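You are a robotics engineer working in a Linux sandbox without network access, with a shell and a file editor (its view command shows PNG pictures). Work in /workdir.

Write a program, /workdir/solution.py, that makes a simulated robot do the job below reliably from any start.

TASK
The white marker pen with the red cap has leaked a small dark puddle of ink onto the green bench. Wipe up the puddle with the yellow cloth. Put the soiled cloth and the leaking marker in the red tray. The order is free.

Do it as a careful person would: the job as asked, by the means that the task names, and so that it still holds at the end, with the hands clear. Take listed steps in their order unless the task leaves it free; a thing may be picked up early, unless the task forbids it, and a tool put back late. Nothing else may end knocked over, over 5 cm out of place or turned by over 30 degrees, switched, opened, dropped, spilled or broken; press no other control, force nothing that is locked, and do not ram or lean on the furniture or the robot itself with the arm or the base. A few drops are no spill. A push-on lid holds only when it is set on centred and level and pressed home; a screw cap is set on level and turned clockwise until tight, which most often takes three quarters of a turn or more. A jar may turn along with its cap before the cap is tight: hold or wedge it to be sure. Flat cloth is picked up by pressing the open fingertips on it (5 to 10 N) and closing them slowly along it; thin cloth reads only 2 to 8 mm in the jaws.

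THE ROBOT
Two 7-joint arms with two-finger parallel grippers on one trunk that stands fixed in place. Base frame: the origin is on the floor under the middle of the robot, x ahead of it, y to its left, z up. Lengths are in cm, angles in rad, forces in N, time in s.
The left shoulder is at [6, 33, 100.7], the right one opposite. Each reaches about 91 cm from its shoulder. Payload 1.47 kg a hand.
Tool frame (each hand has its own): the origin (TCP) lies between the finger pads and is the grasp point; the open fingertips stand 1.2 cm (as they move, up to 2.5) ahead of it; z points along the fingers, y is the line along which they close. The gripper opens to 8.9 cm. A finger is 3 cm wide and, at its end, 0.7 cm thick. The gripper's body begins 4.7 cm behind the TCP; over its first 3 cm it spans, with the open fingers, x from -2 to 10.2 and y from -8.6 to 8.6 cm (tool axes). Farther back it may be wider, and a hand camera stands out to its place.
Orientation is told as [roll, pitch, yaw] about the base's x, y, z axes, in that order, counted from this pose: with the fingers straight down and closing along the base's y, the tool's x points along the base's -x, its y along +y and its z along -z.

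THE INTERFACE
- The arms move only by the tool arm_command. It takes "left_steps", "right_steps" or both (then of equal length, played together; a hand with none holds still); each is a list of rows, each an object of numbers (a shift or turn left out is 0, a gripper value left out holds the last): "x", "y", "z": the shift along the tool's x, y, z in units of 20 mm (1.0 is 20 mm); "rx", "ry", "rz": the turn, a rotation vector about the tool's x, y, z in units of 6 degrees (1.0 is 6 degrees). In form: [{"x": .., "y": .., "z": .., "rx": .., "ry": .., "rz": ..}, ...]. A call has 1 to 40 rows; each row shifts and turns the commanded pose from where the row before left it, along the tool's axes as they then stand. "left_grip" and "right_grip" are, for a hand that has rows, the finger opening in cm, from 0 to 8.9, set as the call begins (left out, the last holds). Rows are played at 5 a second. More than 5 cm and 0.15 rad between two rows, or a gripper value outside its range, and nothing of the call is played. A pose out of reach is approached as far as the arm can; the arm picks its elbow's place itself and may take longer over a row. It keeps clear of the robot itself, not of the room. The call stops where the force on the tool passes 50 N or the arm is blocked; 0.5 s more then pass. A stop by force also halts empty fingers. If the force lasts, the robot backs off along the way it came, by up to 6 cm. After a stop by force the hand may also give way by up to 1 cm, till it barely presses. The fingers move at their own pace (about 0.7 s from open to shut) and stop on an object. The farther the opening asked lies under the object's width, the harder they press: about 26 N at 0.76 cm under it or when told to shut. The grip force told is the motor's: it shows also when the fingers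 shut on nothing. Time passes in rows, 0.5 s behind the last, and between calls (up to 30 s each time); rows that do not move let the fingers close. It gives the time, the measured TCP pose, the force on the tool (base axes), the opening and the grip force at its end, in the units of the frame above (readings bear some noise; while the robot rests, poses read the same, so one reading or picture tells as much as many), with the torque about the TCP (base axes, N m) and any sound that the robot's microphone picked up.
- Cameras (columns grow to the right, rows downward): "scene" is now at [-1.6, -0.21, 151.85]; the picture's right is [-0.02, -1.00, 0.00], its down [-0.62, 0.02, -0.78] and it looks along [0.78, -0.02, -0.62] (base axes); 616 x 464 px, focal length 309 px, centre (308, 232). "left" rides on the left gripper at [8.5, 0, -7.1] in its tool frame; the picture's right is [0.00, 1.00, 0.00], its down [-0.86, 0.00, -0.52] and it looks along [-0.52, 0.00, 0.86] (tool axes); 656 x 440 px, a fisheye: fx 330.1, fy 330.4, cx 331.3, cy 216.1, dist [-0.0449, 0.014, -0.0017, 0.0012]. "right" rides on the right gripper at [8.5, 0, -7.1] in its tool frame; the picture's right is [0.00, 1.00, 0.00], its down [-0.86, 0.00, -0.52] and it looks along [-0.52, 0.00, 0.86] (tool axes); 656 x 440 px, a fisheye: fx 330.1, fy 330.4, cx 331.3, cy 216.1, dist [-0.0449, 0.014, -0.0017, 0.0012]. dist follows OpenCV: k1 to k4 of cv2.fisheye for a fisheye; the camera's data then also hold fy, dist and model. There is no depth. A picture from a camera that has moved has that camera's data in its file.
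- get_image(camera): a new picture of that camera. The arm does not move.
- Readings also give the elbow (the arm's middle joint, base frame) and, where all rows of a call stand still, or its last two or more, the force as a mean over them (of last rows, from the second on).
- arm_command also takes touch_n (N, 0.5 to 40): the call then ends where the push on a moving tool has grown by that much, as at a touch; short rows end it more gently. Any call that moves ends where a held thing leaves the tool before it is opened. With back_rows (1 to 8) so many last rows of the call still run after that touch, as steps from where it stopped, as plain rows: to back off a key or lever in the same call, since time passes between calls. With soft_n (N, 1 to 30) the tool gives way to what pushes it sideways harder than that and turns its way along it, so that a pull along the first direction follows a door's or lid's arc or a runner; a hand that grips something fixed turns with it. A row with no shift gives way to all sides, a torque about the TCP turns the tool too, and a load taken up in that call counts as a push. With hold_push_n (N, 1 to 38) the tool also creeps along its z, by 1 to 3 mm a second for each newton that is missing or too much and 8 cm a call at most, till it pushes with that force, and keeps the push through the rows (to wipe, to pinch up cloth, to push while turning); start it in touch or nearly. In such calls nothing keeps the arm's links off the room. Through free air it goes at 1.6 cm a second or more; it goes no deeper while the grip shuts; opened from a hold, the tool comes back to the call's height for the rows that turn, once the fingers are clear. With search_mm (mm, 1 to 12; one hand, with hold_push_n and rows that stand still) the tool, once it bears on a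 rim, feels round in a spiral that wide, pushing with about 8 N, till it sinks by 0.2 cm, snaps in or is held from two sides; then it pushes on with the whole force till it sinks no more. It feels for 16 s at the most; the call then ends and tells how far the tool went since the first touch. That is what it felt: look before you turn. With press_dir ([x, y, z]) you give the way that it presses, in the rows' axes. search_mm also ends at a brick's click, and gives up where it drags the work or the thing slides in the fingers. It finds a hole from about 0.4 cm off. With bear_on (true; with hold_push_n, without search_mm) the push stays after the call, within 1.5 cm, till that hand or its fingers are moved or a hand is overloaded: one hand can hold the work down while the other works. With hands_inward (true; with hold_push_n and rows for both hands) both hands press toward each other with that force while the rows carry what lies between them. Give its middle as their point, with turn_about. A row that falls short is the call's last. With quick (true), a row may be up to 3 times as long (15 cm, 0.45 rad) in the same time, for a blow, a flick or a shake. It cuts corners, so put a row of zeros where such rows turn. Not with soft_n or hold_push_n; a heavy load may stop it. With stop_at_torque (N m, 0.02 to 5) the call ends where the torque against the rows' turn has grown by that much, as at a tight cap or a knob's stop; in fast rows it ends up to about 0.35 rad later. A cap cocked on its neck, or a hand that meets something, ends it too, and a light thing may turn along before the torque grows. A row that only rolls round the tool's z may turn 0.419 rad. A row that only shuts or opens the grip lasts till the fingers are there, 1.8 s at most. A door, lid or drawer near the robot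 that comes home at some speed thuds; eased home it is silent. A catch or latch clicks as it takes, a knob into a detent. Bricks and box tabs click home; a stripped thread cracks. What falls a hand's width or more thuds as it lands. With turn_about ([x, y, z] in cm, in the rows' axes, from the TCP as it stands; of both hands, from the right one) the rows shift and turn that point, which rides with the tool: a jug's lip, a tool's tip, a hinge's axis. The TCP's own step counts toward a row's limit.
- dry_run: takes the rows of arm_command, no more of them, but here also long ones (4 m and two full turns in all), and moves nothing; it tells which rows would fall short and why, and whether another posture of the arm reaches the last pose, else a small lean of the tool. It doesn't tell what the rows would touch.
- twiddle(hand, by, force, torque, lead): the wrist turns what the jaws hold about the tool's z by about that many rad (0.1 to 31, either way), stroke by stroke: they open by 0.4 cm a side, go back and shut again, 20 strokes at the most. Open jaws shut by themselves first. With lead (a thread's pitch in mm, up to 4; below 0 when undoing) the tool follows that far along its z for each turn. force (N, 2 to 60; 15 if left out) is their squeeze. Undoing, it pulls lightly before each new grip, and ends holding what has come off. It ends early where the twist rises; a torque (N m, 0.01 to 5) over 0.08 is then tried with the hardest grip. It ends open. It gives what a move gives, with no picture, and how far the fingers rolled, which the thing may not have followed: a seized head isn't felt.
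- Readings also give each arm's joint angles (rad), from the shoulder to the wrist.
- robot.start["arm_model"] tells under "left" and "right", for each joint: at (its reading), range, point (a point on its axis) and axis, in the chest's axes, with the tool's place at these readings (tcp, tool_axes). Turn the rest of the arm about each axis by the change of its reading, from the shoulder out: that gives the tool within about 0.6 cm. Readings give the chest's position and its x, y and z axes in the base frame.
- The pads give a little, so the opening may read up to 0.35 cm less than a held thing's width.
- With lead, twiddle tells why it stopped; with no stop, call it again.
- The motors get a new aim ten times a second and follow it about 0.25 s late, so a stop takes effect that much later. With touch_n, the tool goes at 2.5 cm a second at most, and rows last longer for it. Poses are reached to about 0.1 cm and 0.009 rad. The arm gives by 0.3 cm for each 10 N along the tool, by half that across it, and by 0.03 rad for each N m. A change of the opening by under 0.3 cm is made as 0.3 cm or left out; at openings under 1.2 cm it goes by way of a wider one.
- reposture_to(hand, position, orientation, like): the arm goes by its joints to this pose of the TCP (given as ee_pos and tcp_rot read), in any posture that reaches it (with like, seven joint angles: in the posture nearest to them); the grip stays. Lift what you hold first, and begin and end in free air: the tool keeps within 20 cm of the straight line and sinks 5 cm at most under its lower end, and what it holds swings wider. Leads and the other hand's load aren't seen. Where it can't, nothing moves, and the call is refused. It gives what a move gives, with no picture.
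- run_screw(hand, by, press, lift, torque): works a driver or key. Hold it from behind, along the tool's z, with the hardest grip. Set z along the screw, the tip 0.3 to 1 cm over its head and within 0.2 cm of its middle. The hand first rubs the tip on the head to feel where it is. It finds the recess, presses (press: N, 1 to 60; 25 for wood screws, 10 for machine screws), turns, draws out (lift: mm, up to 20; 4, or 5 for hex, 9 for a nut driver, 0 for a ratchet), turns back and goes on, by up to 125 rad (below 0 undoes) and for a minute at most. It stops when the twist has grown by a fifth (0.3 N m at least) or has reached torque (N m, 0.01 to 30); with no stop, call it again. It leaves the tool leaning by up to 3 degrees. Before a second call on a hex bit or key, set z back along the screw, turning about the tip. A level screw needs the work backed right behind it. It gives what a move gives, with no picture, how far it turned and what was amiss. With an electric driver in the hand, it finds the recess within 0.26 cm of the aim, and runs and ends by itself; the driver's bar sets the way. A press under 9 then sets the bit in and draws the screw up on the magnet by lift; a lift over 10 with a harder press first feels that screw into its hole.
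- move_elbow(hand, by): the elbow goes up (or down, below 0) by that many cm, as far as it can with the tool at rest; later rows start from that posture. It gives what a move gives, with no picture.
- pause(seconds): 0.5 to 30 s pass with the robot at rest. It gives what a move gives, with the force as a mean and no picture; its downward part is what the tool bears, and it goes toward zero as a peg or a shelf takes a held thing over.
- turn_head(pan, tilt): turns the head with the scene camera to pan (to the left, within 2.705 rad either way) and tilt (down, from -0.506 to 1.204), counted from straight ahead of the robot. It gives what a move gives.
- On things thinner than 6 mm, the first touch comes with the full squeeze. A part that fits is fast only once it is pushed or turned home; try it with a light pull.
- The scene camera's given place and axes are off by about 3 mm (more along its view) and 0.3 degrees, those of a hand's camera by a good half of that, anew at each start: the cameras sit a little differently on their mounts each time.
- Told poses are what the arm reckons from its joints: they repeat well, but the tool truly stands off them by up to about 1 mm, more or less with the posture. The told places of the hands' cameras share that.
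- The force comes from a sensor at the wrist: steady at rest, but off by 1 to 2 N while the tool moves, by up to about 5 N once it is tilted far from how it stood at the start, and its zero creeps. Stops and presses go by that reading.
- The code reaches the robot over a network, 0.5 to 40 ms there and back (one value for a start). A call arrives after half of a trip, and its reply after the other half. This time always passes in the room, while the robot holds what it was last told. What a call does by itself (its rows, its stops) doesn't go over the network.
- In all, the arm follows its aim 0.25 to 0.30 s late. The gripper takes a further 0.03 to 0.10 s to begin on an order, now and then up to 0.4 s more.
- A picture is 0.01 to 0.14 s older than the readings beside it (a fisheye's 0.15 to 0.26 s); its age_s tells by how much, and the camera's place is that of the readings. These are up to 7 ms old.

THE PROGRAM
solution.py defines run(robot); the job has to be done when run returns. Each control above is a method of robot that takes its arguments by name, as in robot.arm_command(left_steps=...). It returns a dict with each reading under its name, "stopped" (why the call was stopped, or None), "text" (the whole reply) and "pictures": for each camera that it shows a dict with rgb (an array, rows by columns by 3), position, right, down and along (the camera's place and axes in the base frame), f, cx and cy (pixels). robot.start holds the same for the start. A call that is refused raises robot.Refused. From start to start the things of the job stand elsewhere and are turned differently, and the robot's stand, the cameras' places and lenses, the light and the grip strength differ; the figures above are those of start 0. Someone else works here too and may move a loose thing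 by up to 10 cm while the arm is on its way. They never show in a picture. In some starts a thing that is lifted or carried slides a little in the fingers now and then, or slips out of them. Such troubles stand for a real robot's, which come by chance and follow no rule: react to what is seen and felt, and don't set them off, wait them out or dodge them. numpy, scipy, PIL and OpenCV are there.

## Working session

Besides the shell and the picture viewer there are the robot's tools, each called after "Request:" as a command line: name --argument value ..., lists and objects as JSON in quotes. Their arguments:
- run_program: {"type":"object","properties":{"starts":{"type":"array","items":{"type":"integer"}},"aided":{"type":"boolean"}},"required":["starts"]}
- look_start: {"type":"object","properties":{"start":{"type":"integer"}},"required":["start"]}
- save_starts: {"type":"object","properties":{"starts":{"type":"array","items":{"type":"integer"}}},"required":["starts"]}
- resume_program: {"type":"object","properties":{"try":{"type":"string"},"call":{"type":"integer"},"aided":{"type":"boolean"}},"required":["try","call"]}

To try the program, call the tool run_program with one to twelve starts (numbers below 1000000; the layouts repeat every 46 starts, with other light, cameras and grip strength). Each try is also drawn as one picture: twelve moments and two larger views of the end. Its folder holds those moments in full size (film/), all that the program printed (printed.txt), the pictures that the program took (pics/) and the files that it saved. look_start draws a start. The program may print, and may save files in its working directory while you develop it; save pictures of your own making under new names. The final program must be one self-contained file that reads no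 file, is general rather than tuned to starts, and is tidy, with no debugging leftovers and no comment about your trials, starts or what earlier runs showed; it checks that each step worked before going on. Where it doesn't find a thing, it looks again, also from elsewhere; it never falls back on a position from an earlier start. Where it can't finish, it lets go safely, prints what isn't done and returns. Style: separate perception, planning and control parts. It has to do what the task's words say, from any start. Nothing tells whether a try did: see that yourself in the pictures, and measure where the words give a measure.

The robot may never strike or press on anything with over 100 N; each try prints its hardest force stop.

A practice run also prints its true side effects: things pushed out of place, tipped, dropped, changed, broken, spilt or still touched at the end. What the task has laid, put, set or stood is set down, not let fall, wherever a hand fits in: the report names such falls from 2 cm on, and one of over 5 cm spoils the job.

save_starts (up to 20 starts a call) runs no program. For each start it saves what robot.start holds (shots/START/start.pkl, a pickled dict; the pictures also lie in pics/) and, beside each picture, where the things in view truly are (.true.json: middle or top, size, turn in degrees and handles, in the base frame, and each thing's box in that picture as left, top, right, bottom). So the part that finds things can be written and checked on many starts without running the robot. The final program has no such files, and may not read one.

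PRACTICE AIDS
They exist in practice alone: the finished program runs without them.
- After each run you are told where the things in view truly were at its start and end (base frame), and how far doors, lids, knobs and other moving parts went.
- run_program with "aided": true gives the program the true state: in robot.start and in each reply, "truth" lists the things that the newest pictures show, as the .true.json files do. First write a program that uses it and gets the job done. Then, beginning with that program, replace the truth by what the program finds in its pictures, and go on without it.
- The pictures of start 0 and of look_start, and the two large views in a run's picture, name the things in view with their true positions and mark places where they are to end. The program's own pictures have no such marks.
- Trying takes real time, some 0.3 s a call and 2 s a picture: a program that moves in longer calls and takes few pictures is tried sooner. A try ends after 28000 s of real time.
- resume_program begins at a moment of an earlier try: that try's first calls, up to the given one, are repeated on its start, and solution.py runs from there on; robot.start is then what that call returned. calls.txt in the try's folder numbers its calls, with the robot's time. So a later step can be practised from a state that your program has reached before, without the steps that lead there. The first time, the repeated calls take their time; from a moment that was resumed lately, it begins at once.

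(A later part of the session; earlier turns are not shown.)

```bash
cd /workdir && cat src/e_job.py; cat dev/trace.py dev/build.sh dev/log.py dev/m.py dev/ed.py
```

```text
# ----------------------------------------------------------------------- job

class Job:
    """The order of the steps, what is known of the bench, and the checks."""

    CRUISE = 21.0
    LOOK = 24.0
    TRIES = 8
    WIPES = 4
    INK_LEFT = 0.03

    def __init__(self, robot):
        self.rig = Rig(robot)
        self.arms = [Arm(self.rig, side) for side in ('right', 'left')]
        self.worker, self.helper = self.arms
        self.bench = self.tray = self.puddle = self.ink = None
        self.marker_place = self.cloth_place = None
        self.bins = np.zeros(WORK_AREA.shape, bool)
        self.start_views, self.top_views = [], []
        self.failed_grasps = []
        self.cloth_hang = 0.0
        self.cloth_aim = np.zeros(2)
        self.wipes = 0
        self.to_do = {'wiping up the puddle', 'putting the marker in the tray', 'putting the cloth in the tray'}

    @property
    def room(self):
        return Room(self.bench, self.tray, self.bins)

    # Getting about and looking

    def travel(self, arm, target, opening=None):
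        """Out to cruising height, across, and in to the target."""
        if not target:
            raise Setback(f'a place is out of the {arm.side} arm\'s reach')
        leaving, arriving = (arm.reach.drawn_in(pose.backed_to(self.bench + self.CRUISE))
                             for pose in (arm.pose, target))
        arm.move(leaving, slack=1.5)
        arm.move(arriving, opening=opening, slack=1.5)
        arm.move(target)

    def park(self, arm):
        parking = arm.reach.parking()
        if distance(arm.pose.position, parking.position) > 3:
            self.travel(arm, parking)
            arm.unwound = False

    def look_at(self, spot, arm=None):
        """A hand camera's view from above a spot on the bench."""
        arm = arm or self.worker
        if not arm.unwound:
            arm.unwind()
        point = at_height(spot, self.bench)
        yaws = (arm.yaw, arm.reach.easy_yaw(point), arm.reach.easy_yaw(point) + 0.5 * arm.reach.outward)
        pose = next(filter(None, (arm.reach.aim(point, self.LOOK, yaw) for yaw in yaws)), None)
        self.travel(arm, pose, opening=8.9)
        self.top_views = self.top_views[-3:] + [arm.view()]
        return self.top_views[-1]

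    def looks_around(self, first):
        """Views of one place after another: the given one, then all along the bench."""
        if first is not None:
            yield self.look_at(first)
        for aside in (-8, 14, 34):
            yield self.look_at(self.tray.centre + (-16, aside))
        yield self.look_at(self.tray.centre)
        self.park(self.worker)
        yield self.rig.head_view(at_height(self.tray.centre, self.bench))
        yield self.look_at(self.tray.centre + (-14, 42), self.helper)
        self.park(self.helper)

    def search(self, name, finder, last_place):
        """A thing and the view that shows it."""
        for view in self.looks_around(last_place):
            thing = finder(view)
            if thing:
                self.park(self.helper)
                return thing, view
        raise Setback(f'the {name} is nowhere to be seen')

    def see_tray(self, *views):
        """Takes the tray's place from these views if they show it; tells how far it was off."""
        tray = find_tray(views, self.bench, self.tray)
        if not tray:
            return None
        shift = distance(tray.centre, self.tray.centre)
        self.tray = tray
        return shift

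    def look_into_tray(self):
        for _ in range(3):
            view = self.look_at(self.tray.centre)
            shift = self.see_tray(view)
            if shift is None:
                self.see_tray(self.rig.head_view(at_height(self.tray.centre, self.bench)))
            elif shift < 4:
                return view
        raise Setback('the tray is not to be seen')

    def see_marker(self, view):
        return find_marker(view, self.bench + MARKER_RADIUS, self.tray)

    def see_cloth(self, view):
        return find_cloth(view, self.bench + 0.3)

    def bench_maps(self, with_puddle=True):
        """Distances on WORK_AREA to anything but bare bench, and to small loose things."""
        views = self.start_views + self.top_views
        loose = find_loose_things(views, self.bench)
        taken = ~find_bare_bench(views, self.bench) | loose
        if not with_puddle:
            dry = ~WORK_AREA.grown(self.puddle.mask(WORK_AREA), 2.0)
            loose, taken = loose & dry, taken & dry
        taken |= self.tray.signed_distance(WORK_AREA.xy) < 0
        return WORK_AREA.signed_distance(taken), WORK_AREA.signed_distance(loose)

    def free_spot(self, arms, near, room_needed):
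        return plan_free_spot([arm.reach for arm in arms], self.room, self.bench_maps()[0], near, room_needed)

    # Survey

    def first_views(self):
        """The start's pictures, then those from other directions of head and hands."""
        yield [View(picture) for picture in self.rig.robot.start['pictures'].values()]
        for ahead, aside in product((62.0, 40.0), (0.0, 20.0, -20.0)):
            for arm in self.arms:
                place = at_height((ahead - 16, aside + 24 * arm.reach.outward), arm.reach.shoulder[2] + 12)
                arm.move(arm.reach.aim(place, 0.0, arm.reach.easy_yaw(place)))
            scene = self.rig.head_view(np.array([ahead, aside, self.worker.reach.shoulder[2] - 25]))
            yield [scene] + [arm.view() for arm in self.arms]

    def survey(self):
        for views in self.first_views():
            bench = find_bench_height(views)
            tray = bench and find_tray(views, bench)
            if tray:
                break
        else:
            raise Setback('the bench with the tray and the cloth is not to be seen')
        self.bench, self.tray, self.start_views = bench, tray, views
        self.worker, self.helper = sorted(self.arms, key=lambda arm: distance(arm.reach.shoulder[:2], tray.centre))
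        self.park(self.helper)
        self.feel_bench()
        views = self.top_views[-1:] + sorted(views, key=lambda view: view.position[2])
        marker = next(filter(None, map(self.see_marker, views)), None)
        cloth = max(filter(None, map(self.see_cloth, views)), key=lambda patch: patch.area, default=None)
        self.marker_place = marker and marker.centre
        self.cloth_place = cloth and cloth.centre
        self.tray = find_tray(views, self.bench) or tray

    def feel_bench(self):
        """Sharpens the bench's height with a light touch on a bare spot before the tray."""
        arm = self.worker
        place = self.tray.centre - 16 * heading(arm.reach.bearing_of(self.tray.centre))
        view = self.look_at(place)
        self.bins = find_bins(view, self.bench)
        bare_distance = WORK_AREA.signed_distance(~find_bare_bench([view], self.bench))
        spot = plan_free_spot([arm.reach], self.room, bare_distance, place, 5.5)
        if spot is None:
            return
        pose = arm.reach.aim(at_height(spot, self.bench), FINGERTIP, arm.reach.easy_yaw(spot))
        self.travel(arm, pose.shifted(4 * UP), opening=MARKER_OPENING)
        arm.feel(pose.shifted(-2 * UP), speed=0.3)
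        felt = arm.pose.carry(hand_outline(MARKER_OPENING))[:, 2].min()
        if abs(felt - self.bench) < 1.5:
            self.bench = felt

    def locate_puddle(self):
        """Finds the puddle in two views, and takes its outline from above."""
        rough = find_puddle(self.start_views + self.top_views, self.bench)
        for view in self.looks_around(rough and rough.centre):
            rough = find_puddle(self.start_views + self.top_views + [view] * (view not in self.top_views), self.bench)
            if rough:
                self.park(self.helper)
                if distance(self.worker.pose.tip[:2], rough.centre) > 8:
                    view = self.look_at(rough.centre)
                blots = [Patch(WORK_AREA.xy[blob], WORK_AREA.cell) for blob in find_blots(view, self.bench)]
                self.puddle = next((blot for blot in blots if distance(blot.centre, rough.centre) < 2), rough)
                self.ink = self.puddle
                return
        raise Setback('the puddle is nowhere to be seen')

    # The marker

    def stow_marker(self):
        marker, view = self.search('marker', self.see_marker, self.marker_place)
        self.marker_place = marker.centre
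        self.see_tray(view)
        if not self.marker_is_in_tray(marker):
            self.lay_marker_in_tray(self.pick_up_marker(view))
        marker = self.see_marker(self.look_into_tray())
        if not marker or not self.marker_is_in_tray(marker):
            raise Setback('the marker is not seen in the tray')
        self.marker_place = marker.centre
        self.to_do.discard('putting the marker in the tray')

    def marker_is_in_tray(self, marker):
        barrel_ends = marker.along(np.array([-0.5, 0.5]) * BARREL_LENGTH)
        return self.tray.signed_distance(barrel_ends).max() < -1

    def line_up_on_marker(self, view):
        """Plans the grasp anew from nearer by until the marker is seen to lie as planned."""
        arm = self.worker
        grasp = marker = None
        if distance(arm.pose.tip[:2], self.marker_place) > 8:
            view = self.look_at(self.marker_place)
        for _ in range(6):
            planned_for, marker = marker, self.see_marker(view)
            if not marker:
                raise Setback('the marker is no longer where it was')
            self.marker_place = marker.centre
            tray_shift = self.see_tray(view) or 0.0
            self.bins = find_bins(view, self.bench)
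            ends = np.array([-5.0, 5.0])
            if grasp and np.abs(marker.along(ends) - planned_for.along(ends)).max() < 0.8 and tray_shift < 1:
                sideways = heading(marker.angle + np.pi / 2)
                offset = (grasp.tip[:2] - marker.centre) @ heading(marker.angle)
                error = (marker.along(offset) - planned_for.along(offset)) @ sideways
                return grasp.shifted(at_height(error * sideways, 0.0)), marker
            grasp = plan_marker_grasp(arm.reach, self.room, marker, arm.yaw, self.failed_grasps)
            if not grasp:
                raise Setback('no clear grasp on the marker')
            self.travel(arm, grasp.backed(STANDOFF), opening=MARKER_OPENING)
            view = arm.view()
        raise Setback('the marker does not lie still')

    def straddle_marker(self, view):
        """Sets the fingertips down on either side of the marker; gives its axis in the tool frame."""
        arm = self.worker
        grasp, marker = self.line_up_on_marker(view)
        arm.move(grasp.backed(8))
        if arm.feel(grasp.backed(1.0)) > 0.5 or arm.feel(grasp.backed(-1.0), speed=0.2) > 1.4:
            self.failed_grasps.append(grasp)
            raise Setback('the hand met something on its way to the marker')
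        axis = marker.along(np.linspace(-0.5, 0.5, 7) * MARKER_LENGTH)
        z = floor_under(marker.centre, self.bench, self.tray) + MARKER_RADIUS
        held = (np.column_stack([axis, np.full(len(axis), z)]) - arm.pose.position) @ arm.pose.axes
        return held * (1, 0, 1)

    def draw_marker_out(self, held):
        """Slides the marker away from a wall, loosely caged by the leaning fingers."""
        arm = self.worker
        shift = plan_drawing_out(arm.reach, self.room, arm.pose, held, self.bench_maps()[1])
        if shift is None:
            return False
        arm.set_opening(MARKER_CAGE)
        arm.feel(arm.pose.shifted(-0.6 * UP), speed=0.2)
        arm.feel(arm.pose.shifted(shift + 0.15 * UP), force=8)
        self.marker_place = arm.pose.carry(held).mean(0)[:2]
        arm.move(arm.pose.shifted(0.4 * UP), slack=0.0, opening=MARKER_OPENING)
        return True

    def pick_up_marker(self, view):
        """Lifts the marker; gives points on its axis in the tool frame."""
        arm = self.worker
        held = self.straddle_marker(view)
        for _ in range(2):
            if arm.pose.roll < FIRM_ROLL or not self.draw_marker_out(held):
                break
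            held = self.straddle_marker(self.look_at(self.marker_place))
        arm.set_opening(0.0)
        arm.grasp('marker', 1.2)
        held = self.measure_hold(held, arm.view())
        arm.move(arm.pose.backed(6), speed=1.5, slack=1.0)
        return held

    def measure_hold(self, held, view):
        shift = find_marker_shift(view, self.worker.pose.carry(held[[0, -1]]))
        return held + shift * (held[-1] - held[0]) / MARKER_LENGTH

    def lay_marker_in_tray(self, held):
        arm = self.worker
        for _ in range(4):
            placing = plan_marker_placing(arm.reach, self.room, held, arm.yaw)
            if not placing:
                raise Setback('no clear way to lay the marker in the tray')
            for pose in plan_low_route(arm.reach, self.room, arm.pose, placing, held):
                arm.move(pose, speed=2.0, slack=0.8)
            self.marker_place = placing.carry(held).mean(0)[:2]
            view = arm.view()
            planned_for, held = held, self.measure_hold(held, view)
            if (self.see_tray(view, self.rig.view('scene')) or 0.0) + distance(held[0], planned_for[0]) < 1.1:
                break
        if arm.feel(placing) > 2.0:
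            raise Setback('the marker met something above the tray\'s floor')
        arm.release(MARKER_OPENING)
        arm.move(arm.pose.backed(10), speed=2.0, slack=1.5)

    # The cloth

    @property
    def must_wipe(self):
        return bool(self.ink) and self.wipes < self.WIPES

    def use_and_stow_cloth(self):
        cloth, view = self.search('cloth', self.see_cloth, self.cloth_place)
        self.cloth_place = cloth.centre
        if self.must_wipe or not self.cloth_is_in_tray(view):
            self.fetch_cloth(cloth)
            if self.must_wipe:
                self.wipe()
            self.lay_cloth_in_tray()
        view = self.look_into_tray()
        cloth = self.see_cloth(view)
        if not cloth:
            raise Setback('the cloth is not seen in the tray')
        self.cloth_place = cloth.centre
        if not self.cloth_is_in_tray(view):
            self.cloth_aim = np.clip(self.tray.centre - cloth.centre, -2.5, 2.5)
            raise Setback('the cloth hangs out of the tray')
        self.to_do.discard('putting the cloth in the tray')

    def cloth_is_in_tray(self, view):
        cloth = find_cloth(view, self.bench + TRAY_HEIGHT)
        return bool(cloth) and np.mean(self.tray.signed_distance(cloth.points) < 0.0) > 0.98

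    def fetch_cloth(self, cloth):
        """Leaves the cloth hanging from the worker's hand; the helper brings it nearer if need be."""
        if plan_pinch(self.worker.reach, self.room, cloth, self.bench_maps()[1], self.worker.yaw):
            self.pick_up_cloth(self.worker, cloth)
            return
        arm = self.helper
        spot = self.free_spot(self.arms, cloth.centre, 9.0)
        if spot is None:
            raise Setback('no place to pass the cloth from hand to hand')
        self.park(self.worker)
        arm.unwind()
        self.pick_up_cloth(arm, cloth)
        self.land_cloth(arm, arm.reach.aim(at_height(spot, self.bench), FINGERTIP, arm.yaw))
        arm.release(CLOTH_OPENING)
        self.park(arm)
        self.pick_up_cloth(self.worker, self.search('cloth', self.see_cloth, spot)[0])

    def pick_up_cloth(self, arm, cloth):
        loose_distance = self.bench_maps()[1]
        for _ in range(5):
            pinch = plan_pinch(arm.reach, self.room, cloth, loose_distance, arm.yaw)
            if not pinch:
                raise Setback('no clear pinch on the cloth')
            self.travel(arm, pinch.backed(17), opening=CLOTH_OPENING)
            planned_for, cloth = cloth, self.see_cloth(arm.view())
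            if not cloth:
                raise Setback('the cloth is no longer where it was')
            self.cloth_place = cloth.centre
            if distance(cloth.centre, planned_for.centre) < 1.5:
                break
        arm.move(pinch.backed(4.5))
        if arm.feel(pinch.shifted(-1.2 * UP)) > 4.5:
            raise Setback('the hand met something on its way to the cloth')
        arm.play([{}] * 4, push=7)
        for opening in np.arange(CLOTH_OPENING - 1, -0.5, -1.0):
            arm.set_opening(opening, push=7)
        arm.grasp('cloth', 0.08)
        lay_flat = cloth.area > 280
        self.cloth_hang = np.linalg.norm(cloth.points - pinch.tip[:2], axis=1).max() if lay_flat else 17.0
        self.dangle(arm, arm.pose)

    def dangle(self, arm, pose):
        """Takes the cloth to above the pose, where it hangs clear of the tray's rim."""
        tip = at_height(pose.tip, self.bench + TRAY_HEIGHT + self.cloth_hang + 1.0)
        arm.move(arm.reach.aim(tip, FINGERTIP, pose.yaw, np.linalg.norm(pose.lean)), speed=2.5, slack=1.5)

    def land_cloth(self, arm, pose):
        """Carries the hanging cloth over the pose and lowers it until the fingers bear on it."""
        if not pose:
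            raise Setback('no clear place to set the cloth down')
        self.dangle(arm, pose)
        self.cloth_place = pose.tip[:2]
        arm.move(pose.shifted((TRAY_HEIGHT + 2) * UP), speed=2.0, slack=1.0)
        if arm.feel(pose.shifted(-0.5 * UP)) > 3.5:
            raise Setback('the cloth met something above the bench')

    def line_up_on_puddle(self):
        """Takes the hanging cloth to above the run-up, and gives that pose."""
        arm = self.worker
        for _ in range(3):
            maps = self.bench_maps(with_puddle=False)
            run_up = plan_run_up(arm.reach, self.room, self.puddle.centre, *maps, arm.yaw)
            if not run_up:
                break
            self.dangle(arm, run_up)
            if (self.see_tray(arm.view()) or 0.0) < 1.5:
                return run_up
        raise Setback('no clear way to slide the cloth over the puddle')

    def wipe(self):
        """Slides the cloth over the ink from beside it, and looks, until none is left."""
        arm = self.worker
        run_up = self.line_up_on_puddle()
        while self.must_wipe:
            self.land_cloth(arm, run_up)
            arm.slide(plan_strokes(run_up.tip[:2], self.ink.centre), push=6)
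            self.wipes += 1
            self.dangle(arm, arm.pose)
            self.dangle(arm, run_up)
            self.check_ink(arm.view())

    def check_ink(self, view):
        ink = find_ink(view, self.bench, self.puddle)
        if ink is not None:
            self.ink = ink if ink.area > self.INK_LEFT else None
        if not self.ink:
            self.to_do.discard('wiping up the puddle')

    def lay_cloth_in_tray(self):
        arm = self.worker
        for _ in range(4):
            aside = np.zeros(2)
            if self.marker_place is not None and self.tray.signed_distance(self.marker_place) < 0:
                aside = 0.25 * (self.tray.centre - self.marker_place)
            placing = plan_cloth_placing(arm.reach, self.room, self.tray.centre + aside + self.cloth_aim, arm.yaw)
            if not placing:
                raise Setback('no clear way to lay the cloth in the tray')
            self.dangle(arm, placing)
            self.cloth_place = self.tray.centre
            if (self.see_tray(arm.view(), self.rig.view('scene')) or 0.0) < 1.2:
                break
        arm.move(placing.shifted(5 * UP), speed=1.5, slack=1.0)
        arm.feel(placing)
        arm.release(5.0)
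        arm.move(arm.pose.backed(12), speed=1.5, slack=1.5)

    # Recovery and the whole

    def free_hands(self):
        """Sets down whatever a hand still holds, and draws the hands up clear of the bench."""
        for arm in self.arms:
            if arm.load:
                self.set_down(arm)
            pose = arm.pose
            if self.bench and pose.position[2] < self.bench + self.CRUISE - 3:
                clear = arm.reach.drawn_in(pose.backed_to(self.bench + self.CRUISE))
                arm.play(*arm.rows_through([clear], 1.5), opening=max(arm.gap, MARKER_OPENING))
        if self.bench:
            self.park(self.helper)

    def set_down(self, arm):
        name, pose = arm.load, arm.pose
        spot = self.free_spot([arm], pose.tip[:2], 8.0)
        try:
            if spot is not None:
                over = arm.reach.drawn_in(pose.backed_to(self.bench + self.CRUISE))
                arm.move(over, speed=2.0, slack=1.5)
                arm.move(arm.reach.aim(at_height(spot, over.tip[2]), FINGERTIP, arm.reach.easy_yaw(spot)), speed=2.0)
        except Setback as setback:
            print(f'while setting the {name} down: {setback}')
        arm.load = None
        pose = arm.pose
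        arm.feel(pose.shifted(UP * (self.bench - pose.tip[2])))
        arm.release(MARKER_OPENING + 1)
        setattr(self, f'{name}_place', arm.pose.tip[:2])

    def persist(self, step):
        """Tries a step until it works; tells whether it did."""
        for _ in range(self.TRIES):
            try:
                step()
                return True
            except Setback as setback:
                print(f'{step.__name__}: {setback}')
                self.free_hands()
        return False

    def check_the_end(self):
        """Looks again at what may have changed, or stayed hidden, while the cloth was handled."""
        marker = self.see_marker(self.top_views[-1])
        if marker and not self.marker_is_in_tray(marker):
            self.marker_place = marker.centre
            self.to_do.add('putting the marker in the tray')
            self.persist(self.stow_marker)
        if self.ink:
            self.check_ink(self.look_at(self.puddle.centre))

    def run(self):
        try:
            if self.persist(self.survey):
                for step in (self.stow_marker, self.locate_puddle, self.use_and_stow_cloth, self.check_the_end):
                    self.persist(step)
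        except Setback as setback:
            print(f'stopped: {setback}')
        print('not done: ' + ', '.join(sorted(self.to_do)) if self.to_do else 'done')


def run(robot):
    Job(robot).run()


# ---- dev trace
import traceback as _tb
_log=open('trace.txt','w')
def _p(*a): print(*a,file=_log,flush=True)
_cmd=Rig.command
def _command(self,**a):
    r=_cmd(self,**a); l=self.readings
    h='left' if 'left_steps' in a else 'right'
    st=[f.name for f in _tb.extract_stack() if f.name not in('_command','play','run','persist','<module>','_run_code','_run_module_as_main')][-3:]
    extra=[x for x in l['text'].split('\n') if any(w in x for w in ('short','sound','heard','thud','reach'))]
    _p(l['time_s'],h[0],'/'.join(st),len(a[h+'_steps']),l[h+'_ee_pos'],l[h+'_tcp_rot'],'F',l[h+'_force'],'gap',l[h+'_finger_gap'],'j',[round(x,1) for x in l[h+'_joint angles']],(r or '')[:75],' '.join(extra)[:200])
    return r
Rig.command=_command
_print=print
def print(*a,**k):
    _print(*a,**k)
    if 'file' not in k: _p('!!',*a)
def _wrap(name,fmt):
    f=globals()[name]
    def g(*a,**k):
        r=f(*a,**k); _p('   >',name,'None' if r is None else fmt(r)); return r
    globals()[name]=g
_P=lambda p:f'{p.position.round(2)} yaw {np.degrees(p.yaw):.0f} lean {np.degrees(p.lean).round(0)}'
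for n in ('plan_marker_grasp','plan_marker_placing','plan_pinch','plan_run_up','plan_cloth_placing'): _wrap(n,_P)
for n in ('find_tray','find_marker'): _wrap(n,lambda m:f'{m.centre.round(2)} {np.degrees(m.angle):.1f}')
for n in ('find_cloth','find_puddle','find_ink'): _wrap(n,lambda m:f'{m.centre.round(2) if m.area else None} area {m.area:.3f}')
for n in ('find_bench_height','plan_free_spot','plan_drawing_out','find_marker_shift'): _wrap(n,str)
_wrap('plan_low_route',lambda r:[p.position.round(1) for p in r])
_call=Rig.call
def _c(self,control,**a):
    r=_call(self,control,**a)
    if control!='arm_command': l=self.readings; h=a['hand']; _p(l['time_s'],h[0],control,l[h+'_ee_pos'],l[h+'_tcp_rot'],l[h+'_joint angles'],r)
    return r
Rig.call=_c
_fi=find_ink
def find_ink(view,bench,puddle):
    g=Grid(puddle.centre,8.0,0.05); col,row=view.project(np.dstack([g.xy,np.full(g.shape,bench)]))
    import os
    n=len([f for f in os.listdir('.') if f.startswith('ink')])
    cv2.imwrite(f'ink{n}.png',cv2.remap(np.ascontiguousarray(view.camera['rgb']),col,row,cv2.INTER_CUBIC)[:,:,::-1])
    return _fi(view,bench,puddle)
#!/bin/bash
cd /workdir; cat src/[a-e]_*.py "$@" > solution.py; python3 -m py_compile solution.py && echo built
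import sys,re
# compact view of a trace: dev/log.py RUN [from to]
import glob
d=glob.glob('runs/'+sys.argv[1]+'*')[0]
t0=float(sys.argv[2]) if len(sys.argv)>2 else 0; t1=float(sys.argv[3]) if len(sys.argv)>3 else 1e9
t=0
for l in open(d+'/trace.txt'):
    m=re.match(r'([\d.]+) [lr] ',l)
    if m: t=float(m.group(1))
    if t0<=t<=t1:
        l=l.rstrip().replace('   []','').replace('  []','').replace(', ',',').replace('the commanded pose','cp').replace('the force on the tool changed by as much as was asked','TOUCH')
        print(l[:175])
import sys,cv2,numpy as np,glob,os
def mont(files,out='/workdir/v/m.png',cols=3,sc=1.0):
    ims=[]
    for f in files:
        im=cv2.imread(f); c=np.zeros((464,656,3),np.uint8); im=im[:464,:656]; c[:im.shape[0],:im.shape[1]]=im
        cv2.putText(c,'/'.join(f.split('/')[-3::2]),(10,25),0,.7,(0,255,255),2); ims.append(cv2.resize(c,None,fx=sc,fy=sc,interpolation=cv2.INTER_AREA))
    while len(ims)%cols: ims.append(ims[0]*0)
    cv2.imwrite(out,np.vstack([np.hstack(ims[i:i+cols]) for i in range(0,len(ims),cols)]))
if __name__=='__main__':
    run=glob.glob(f'/workdir/runs/{sys.argv[1]}*')[0]
    sc=float(os.environ.get('SC',0.75)); cols=int(os.environ.get('COLS',3))
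    fs=sorted(glob.glob(run+'/pics/*.png'))[3:]
    if len(sys.argv)>2: fs=[f for f in fs if os.path.basename(f)[:3] in ['%03d'%int(a) for a in sys.argv[2:]]]
    mont(fs,sc=sc,cols=cols)
def edit(path, pairs):
    s=open(path).read()
    for a,b,new in pairs:
        i=s.index(a); j=s.index(b,i+1) if b else len(s)
        s=s[:i]+new+s[j:]
    open(path,'w').write(s)
def rep(path,*pairs):
    s=open(path).read()
    for a,b in pairs:
        assert s.count(a)==1,(a,s.count(a))
        s=s.replace(a,b)
    open(path,'w').write(s)
```

```bash
cd /workdir && ls runs/011_start3 runs/011_start3/film && python3 -c "
import cv2,glob,numpy as np
ims=[]
for d in sorted(glob.glob('runs/011_*')):
    im=cv2.imread(d+'/ink0.png'); cv2.putText(im,d[9:],(5,20),0,.6,(0,255,255),2); ims.append(im)
cv2.imwrite('v/m.png',np.vstack([np.hstack(ims[i:i+4]) for i in (0,4,8)]))
"
```

```text
runs/011_start3:
calls.txt
film
film.png
ink0.png
pics
printed.txt
solution.py
trace.txt

runs/011_start3/film:
00_0s.png
01_12s.png
02_26s.png
03_36s.png
04_46s.png
05_58s.png
06_74s.png
07_88s.png
08_99s.png
09_116s.png
10_124s.png
11_137s.png
```

View /workdir/v/m.png

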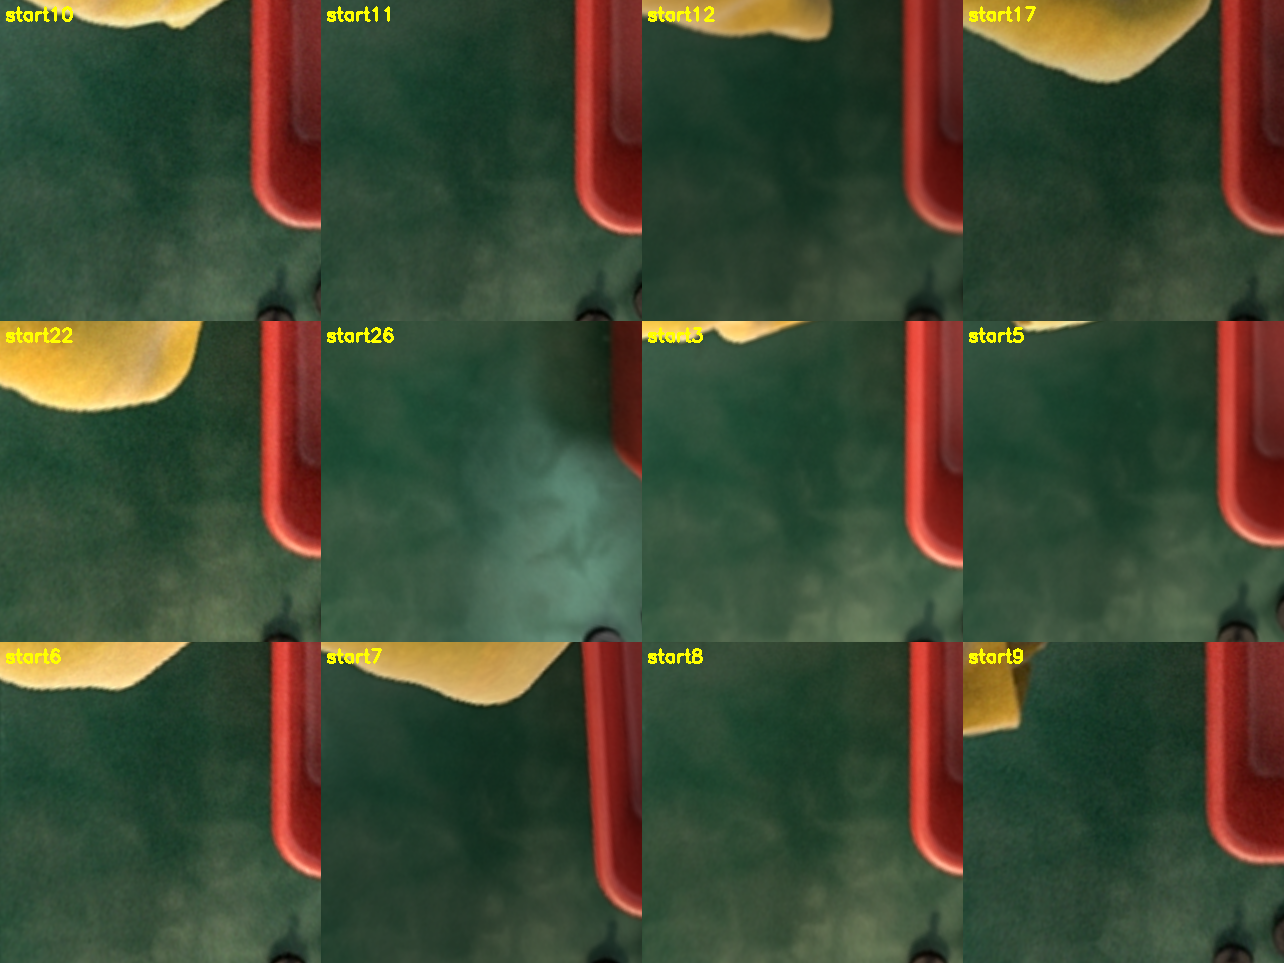

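```bash
cd /workdir && cat > dev/ends.py <<'E'
import cv2,glob,numpy as np,sys
ims=[]
for d in sorted(glob.glob(f'runs/{sys.argv[1]}_*')):
    f=sorted(glob.glob(d+'/pics/*.png'))[-1]
    im=cv2.imread(f)[:440,:656]; c=np.zeros((440,656,3),np.uint8); c[:im.shape[0],:im.shape[1]]=im
    c=c[20:400,128:528].copy(); cv2.putText(c,d[9:],(5,20),0,.7,(0,255,255),2); ims.append(c)
while len(ims)%4: ims.append(ims[0]*0)
cv2.imwrite('v/m.png',np.vstack([np.hstack(ims[i:i+4]) for i in range(0,len(ims),4)]))
E
python3 dev/ends.py 011
```

```text
(no output)
```

View /workdir/v/m.png

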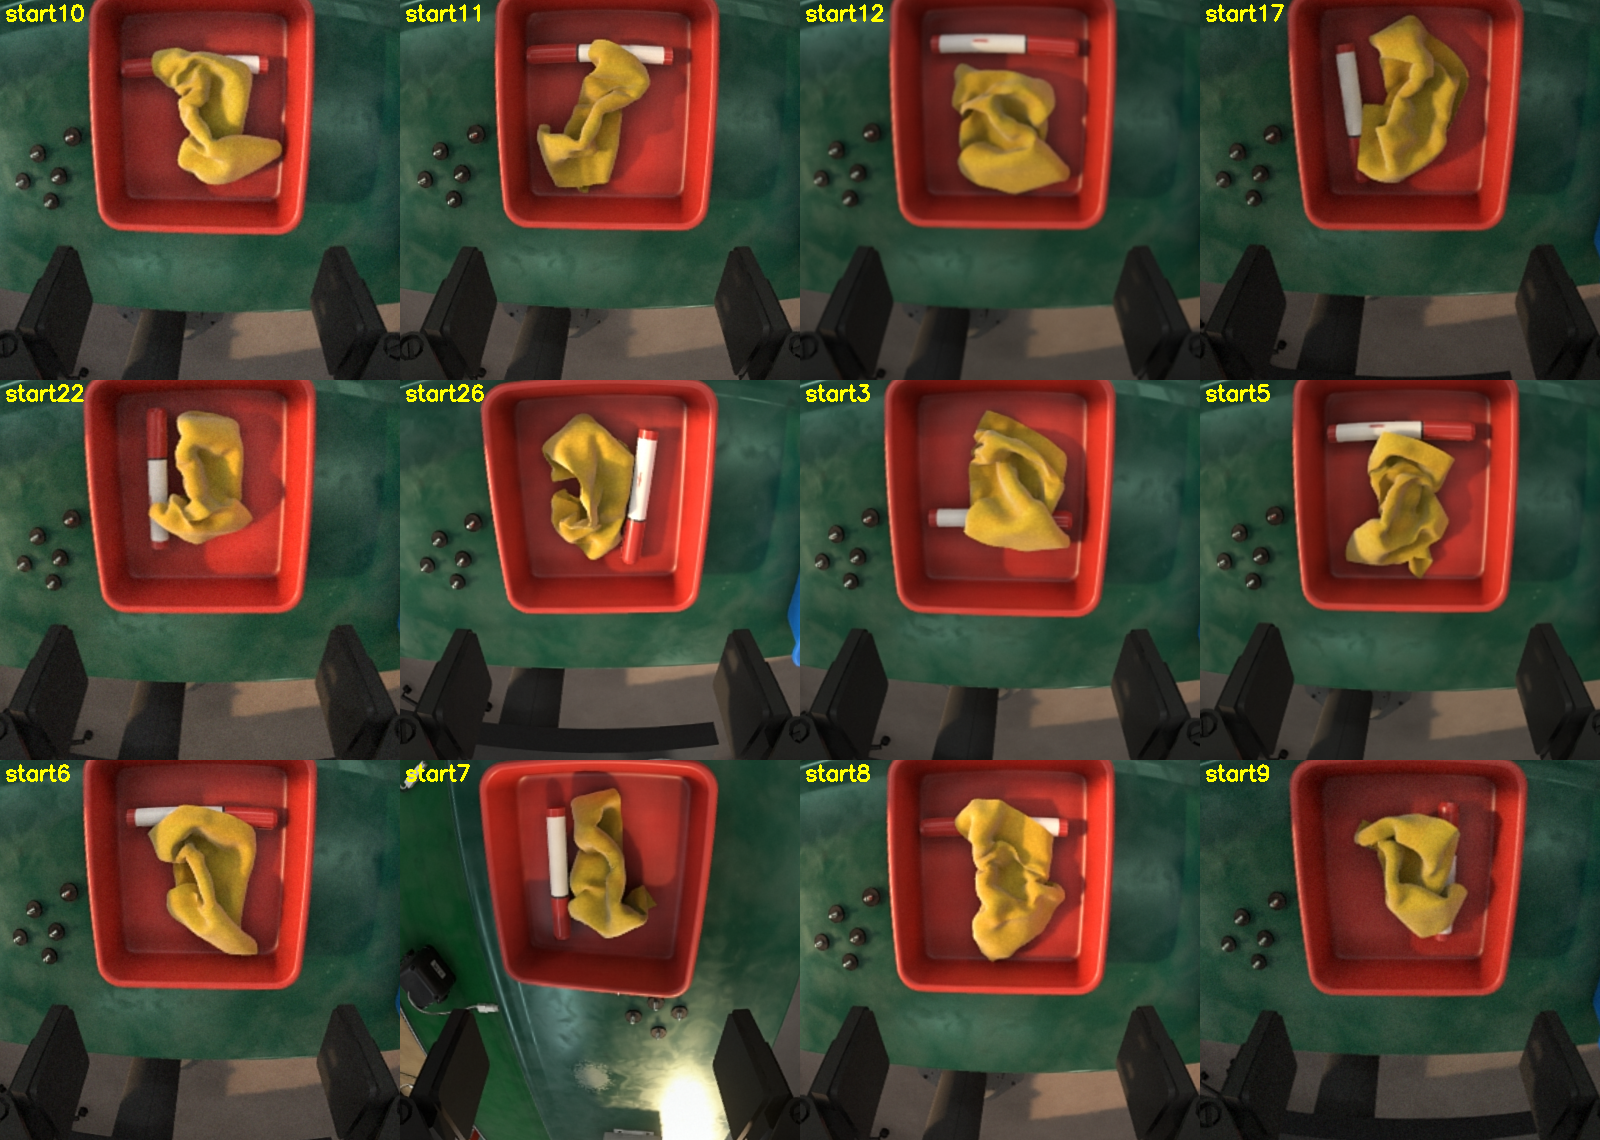

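View /workdir/runs/011_start12/film.png

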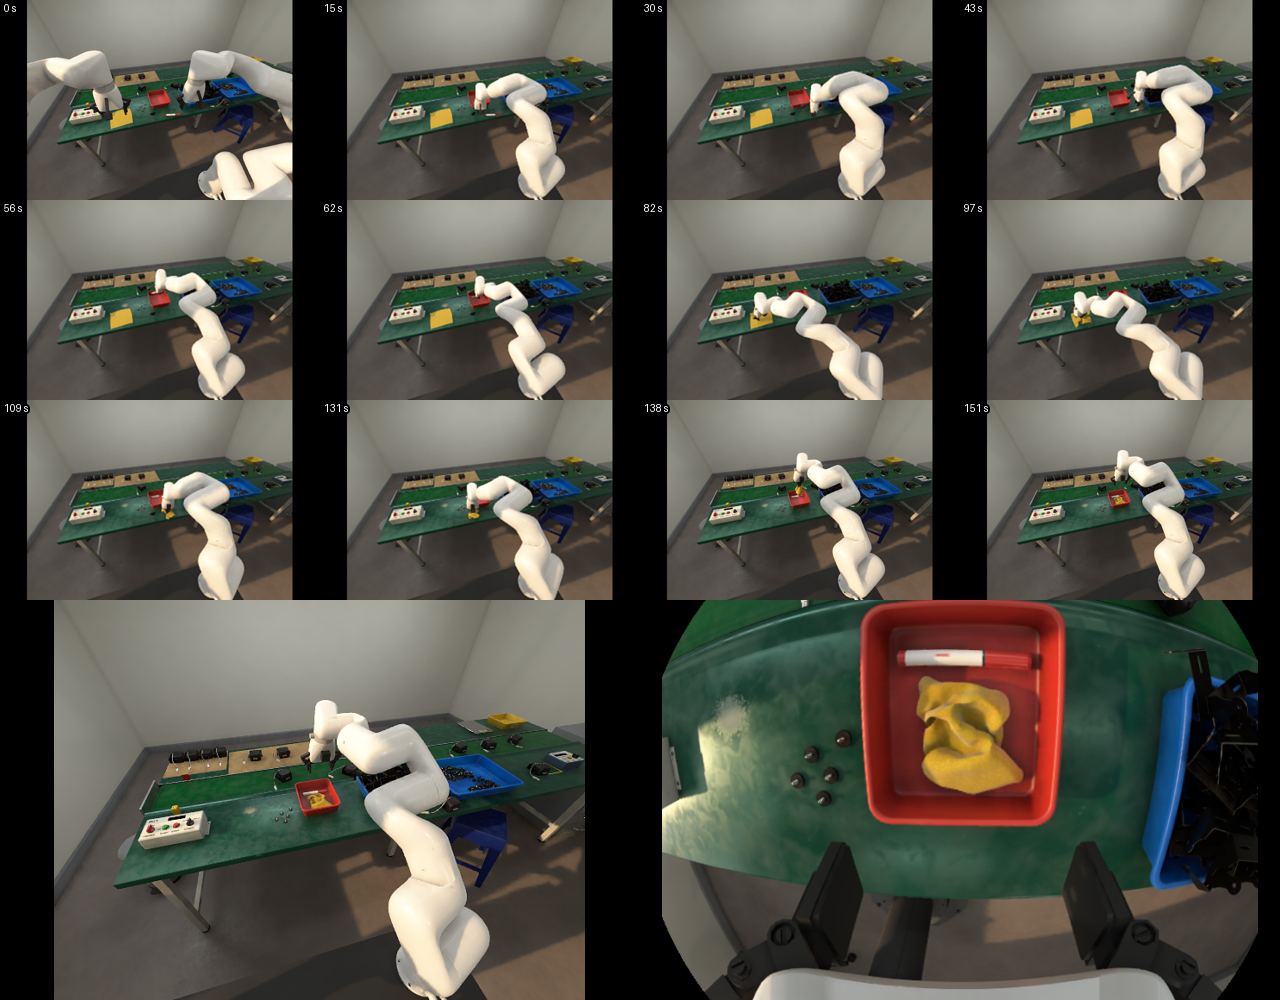

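Request:
run_program --starts '[0,1,2,4,13,14,15,16,18,19,20,21]'

```text
start 0: the program ran to its end; ended at 202 s after 104 calls; force stops 0; side effects: none; picture: runs/012_start0/film.png
truly, at the start (base frame, cm): cleaning cloth middle [61.8, 19.8, 76.1], its own corners [[51.7, 27.8, 76.1], [53.7, 10.2, 76.1], [71.3, 12.0, 76.1], [69.4, 29.6, 76.1]], 100% lying open; reject tray middle [75.0, -17.0, 78.7], turned 0.0 degrees; marker pen middle [68.7, -30.8, 76.9], turned -173.0 degrees; thumb screw middle [64.8, 0.5, 76.8], turned -10.0 degrees; thumb screw middle [67.2, 4.2, 76.8], turned 170.0 degrees; thumb screw middle [67.8, -1.0, 76.8], turned 60.0 degrees
truly, at the end (base frame, cm): 
done

start 1: the program ran to its end; ended at 134 s after 74 calls; force stops 0; side effects: none; picture: runs/012_start1/film.png
truly, at the start (base frame, cm): cleaning cloth middle [56.8, 19.8, 76.1], its own corners [[46.7, 27.8, 76.1], [48.7, 10.2, 76.1], [66.3, 12.0, 76.1], [64.4, 29.6, 76.1]], 100% lying open; reject tray middle [70.0, -17.0, 78.7], turned 0.0 degrees; marker pen middle [64.4, -34.5, 76.9], turned -173.0 degrees; lamp bracket middle [57.2, -45.6, 84.6], turned 112.0 degrees; lamp bracket middle [58.2, -48.1, 90.0], turned 85.0 degrees; lamp bracket middle [55.4, -49.9, 89.6], turned 83.0 degrees; lamp bracket middle [59.6, -45.7, 87.4], turned -99.0 degrees; lamp bracket middle [55.6, -46.2, 83.1], turned -26.0 degrees; lamp bracket middle [55.5, -48.9, 84.1], turned -45.0 degrees; lamp bracket middle [60.8, -46.9, 84.1], turned 6.0 degrees; lamp bracket middle [56.5, -53.4, 86.0], turned -24.0 degrees; lamp bracket middle [62.5, -44.6, 81.4], turned 176.0 degrees; lamp bracket middle [67.6, -43.4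, 87.5], turned -123.0 degrees; lamp bracket middle [58.3, -46.5, 79.9], turned 26.0 degrees; lamp bracket middle [55.4, -53.8, 85.3], turned -117.0 degrees; lamp bracket middle [57.1, -48.1, 77.8], turned -88.0 degrees
truly, at the end (base frame, cm): 
done

start 2: the program ran to its end; ended at 153 s after 77 calls; force stops 0; side effects: none; picture: runs/012_start2/film.png
truly, at the start (base frame, cm): cleaning cloth middle [66.8, 24.8, 76.1], its own corners [[56.7, 32.8, 76.1], [58.7, 15.2, 76.1], [76.3, 17.0, 76.1], [74.4, 34.6, 76.1]], 100% lying open; reject tray middle [80.0, -12.0, 78.7], turned 0.0 degrees; marker pen middle [71.4, -29.4, 76.9], turned 16.0 degrees
truly, at the end (base frame, cm): 
done

start 4: the program ran to its end; ended at 151 s after 87 calls; force stops 0; side effects: none; picture: runs/012_start4/film.png
truly, at the start (base frame, cm): 
truly, at the end (base frame, cm): 
stow_marker: the right hand missed the marker
done

start 13: the program ran to its end; ended at 135 s after 75 calls; force stops 0; side effects: none; picture: runs/012_start13/film.png
truly, at the start (base frame, cm): 
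truly, at the end (base frame, cm): 
done

start 14: the program ran to its end; ended at 141 s after 76 calls; force stops 0; side effects: none; picture: runs/012_start14/film.png
truly, at the start (base frame, cm): cleaning cloth middle [56.8, 24.8, 76.1], its own corners [[46.7, 32.8, 76.1], [48.7, 15.2, 76.1], [66.3, 17.0, 76.1], [64.4, 34.6, 76.1]], 100% lying open; reject tray middle [70.0, -12.0, 78.7], turned 0.0 degrees; marker pen middle [52.2, -19.3, 76.9], turned -64.0 degrees; lamp bracket middle [57.2, -40.6, 84.6], turned 112.0 degrees; lamp bracket middle [58.2, -43.1, 90.0], turned 85.0 degrees; lamp bracket middle [55.4, -44.9, 89.6], turned 83.0 degrees; lamp bracket middle [59.6, -40.7, 87.4], turned -99.0 degrees; lamp bracket middle [55.6, -41.2, 83.1], turned -26.0 degrees; lamp bracket middle [55.5, -43.9, 84.1], turned -45.0 degrees; lamp bracket middle [60.8, -41.9, 84.1], turned 6.0 degrees; lamp bracket middle [56.5, -48.4, 86.0], turned -24.0 degrees; lamp bracket middle [55.4, -48.8, 85.3], turned -117.0 degrees; lamp bracket middle [62.5, -39.6, 81.4], turned 176.0 degrees; lamp bracket middle [58.3, -41.5, 79.9], turned 26.0 degrees; lamp bracket middle [67.6, -38.4, 87.5], turned -123.0 degrees; lamp bracket middle [57.1, -43.1, 77.8], turned -88.0 degrees
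truly, at the end (base frame, cm): 
done

start 15: the program ran to its end; ended at 138 s after 75 calls; force stops 0; side effects: none; picture: runs/012_start15/film.png
truly, at the start (base frame, cm): 
truly, at the end (base frame, cm): 
done

start 16: the program ran to its end; ended at 159 s after 88 calls; force stops 0; side effects: none; picture: runs/012_start16/film.png
truly, at the start (base frame, cm): cleaning cloth middle [66.8, 19.8, 76.1], its own corners [[56.7, 27.8, 76.1], [58.7, 10.2, 76.1], [76.3, 12.0, 76.1], [74.4, 29.6, 76.1]], 100% lying open; reject tray middle [80.0, -17.0, 78.7], turned 0.0 degrees; marker pen middle [65.4, -30.9, 76.9], turned 79.0 degrees; lamp bracket middle [68.2, -48.1, 90.0], turned 85.0 degrees; lamp bracket middle [67.2, -45.6, 84.6], turned 112.0 degrees; lamp bracket middle [65.4, -49.9, 89.6], turned 83.0 degrees; lamp bracket middle [69.6, -45.7, 87.4], turned -99.0 degrees; lamp bracket middle [65.6, -46.2, 83.1], turned -26.0 degrees; lamp bracket middle [65.5, -48.9, 84.1], turned -45.0 degrees; lamp bracket middle [70.8, -46.9, 84.1], turned 6.0 degrees
truly, at the end (base frame, cm): 
stow_marker: the right hand missed the marker
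done

start 18: the program ran to its end; ended at 138 s after 75 calls; force stops 0; side effects: none; picture: runs/012_start18/film.png
truly, at the start (base frame, cm): cleaning cloth middle [61.8, 24.8, 76.1], its own corners [[51.7, 32.8, 76.1], [53.7, 15.2, 76.1], [71.3, 17.0, 76.1], [69.4, 34.6, 76.1]], 100% lying open; reject tray middle [75.0, -12.0, 78.7], turned 0.0 degrees; marker pen middle [62.9, -30.1, 76.9], turned 19.0 degrees; lamp bracket middle [60.4, -44.9, 89.6], turned 83.0 degrees; lamp bracket middle [62.2, -40.6, 84.6], turned 112.0 degrees; lamp bracket middle [63.2, -43.1, 90.0], turned 85.0 degrees; lamp bracket middle [64.6, -40.7, 87.4], turned -99.0 degrees; lamp bracket middle [60.6, -41.2, 83.1], turned -26.0 degrees; lamp bracket middle [60.5, -43.9, 84.1], turned -45.0 degrees; lamp bracket middle [65.8, -41.9, 84.1], turned 6.0 degrees; lamp bracket middle [61.5, -48.4, 86.0], turned -24.0 degrees; lamp bracket middle [60.4, -48.8, 85.3], turned -117.0 degrees; lamp bracket middle [63.3, -41.5, 79.9], turned 26.0 degrees; lamp bracket middle [67.5, -39.6, 81.4], turned 176.0 degrees; lamp bracket middle [72.6, -38.4, 87.5], turned -123.0 degrees; lamp bracket middle [62.1, -43.1, 77.8], turned -88.0 degrees
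truly, at the end (base frame, cm): 
done

start 19: the program ran to its end; ended at 140 s after 76 calls; force stops 0; side effects: none; picture: runs/012_start19/film.png
truly, at the start (base frame, cm): cleaning cloth middle [61.8, 14.8, 76.1], its own corners [[51.7, 22.8, 76.1], [53.7, 5.2, 76.1], [71.3, 7.0, 76.1], [69.4, 24.6, 76.1]], 100% lying open; reject tray middle [75.0, -22.0, 78.7], turned 0.0 degrees; marker pen middle [62.5, -35.8, 76.9], turned -9.0 degrees; lamp bracket middle [62.2, -50.6, 84.6], turned 112.0 degrees; lamp bracket middle [63.2, -53.1, 90.0], turned 85.0 degrees; lamp bracket middle [60.4, -54.9, 89.6], turned 83.0 degrees; lamp bracket middle [64.6, -50.7, 87.4], turned -99.0 degrees; lamp bracket middle [60.6, -51.2, 83.1], turned -26.0 degrees; lamp bracket middle [60.5, -53.9, 84.1], turned -45.0 degrees; lamp bracket middle [65.8, -51.9, 84.1], turned 6.0 degrees; thumb screw middle [64.8, -4.5, 76.8], turned -10.0 degrees; lamp bracket middle [67.5, -49.6, 81.4], turned 176.0 degrees; lamp bracket middle [61.5, -58.4, 86.0], turned -24.0 degrees
truly, at the end (base frame, cm): 
done

start 20: the program ran to its end; ended at 135 s after 75 calls; force stops 0; side effects: none; picture: runs/012_start20/film.png
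truly, at the start (base frame, cm): cleaning cloth middle [66.8, 14.8, 76.1], its own corners [[56.7, 22.8, 76.1], [58.7, 5.2, 76.1], [76.3, 7.0, 76.1], [74.4, 24.6, 76.1]], 100% lying open; reject tray middle [80.0, -22.0, 78.7], turned 0.0 degrees; marker pen middle [60.2, -23.5, 76.9], turned -180.0 degrees
truly, at the end (base frame, cm): 
done

start 21: the program ran to its end; ended at 141 s after 77 calls; force stops 0; side effects: none; picture: runs/012_start21/film.png
truly, at the start (base frame, cm): cleaning cloth middle [61.8, 19.8, 76.1], its own corners [[51.7, 27.8, 76.1], [53.7, 10.2, 76.1], [71.3, 12.0, 76.1], [69.4, 29.6, 76.1]], 100% lying open; reject tray middle [75.0, -17.0, 78.7], turned 0.0 degrees; marker pen middle [55.6, -19.8, 76.9], turned -171.0 degrees; lamp bracket middle [63.2, -48.1, 90.0], turned 85.0 degrees; lamp bracket middle [60.4, -49.9, 89.6], turned 83.0 degrees; lamp bracket middle [62.2, -45.6, 84.6], turned 112.0 degrees; lamp bracket middle [64.6, -45.7, 87.4], turned -99.0 degrees; lamp bracket middle [60.6, -46.2, 83.1], turned -26.0 degrees; lamp bracket middle [60.5, -48.9, 84.1], turned -45.0 degrees; lamp bracket middle [65.8, -46.9, 84.1], turned 6.0 degrees; lamp bracket middle [61.5, -53.4, 86.0], turned -24.0 degrees; lamp bracket middle [60.4, -53.8, 85.3], turned -117.0 degrees; lamp bracket middle [72.6, -43.4, 87.5], turned -123.0 degrees; lamp bracket middle [67.5, -44.6, 81.4], turned 176.0 degrees; lamp bracket middle [63.3, -46.5, 79.9], turned 26.0 degrees; thumb screw middle [64.8, 0.5, 76.8], turned -10.0 degrees
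truly, at the end (base frame, cm): 
done
```

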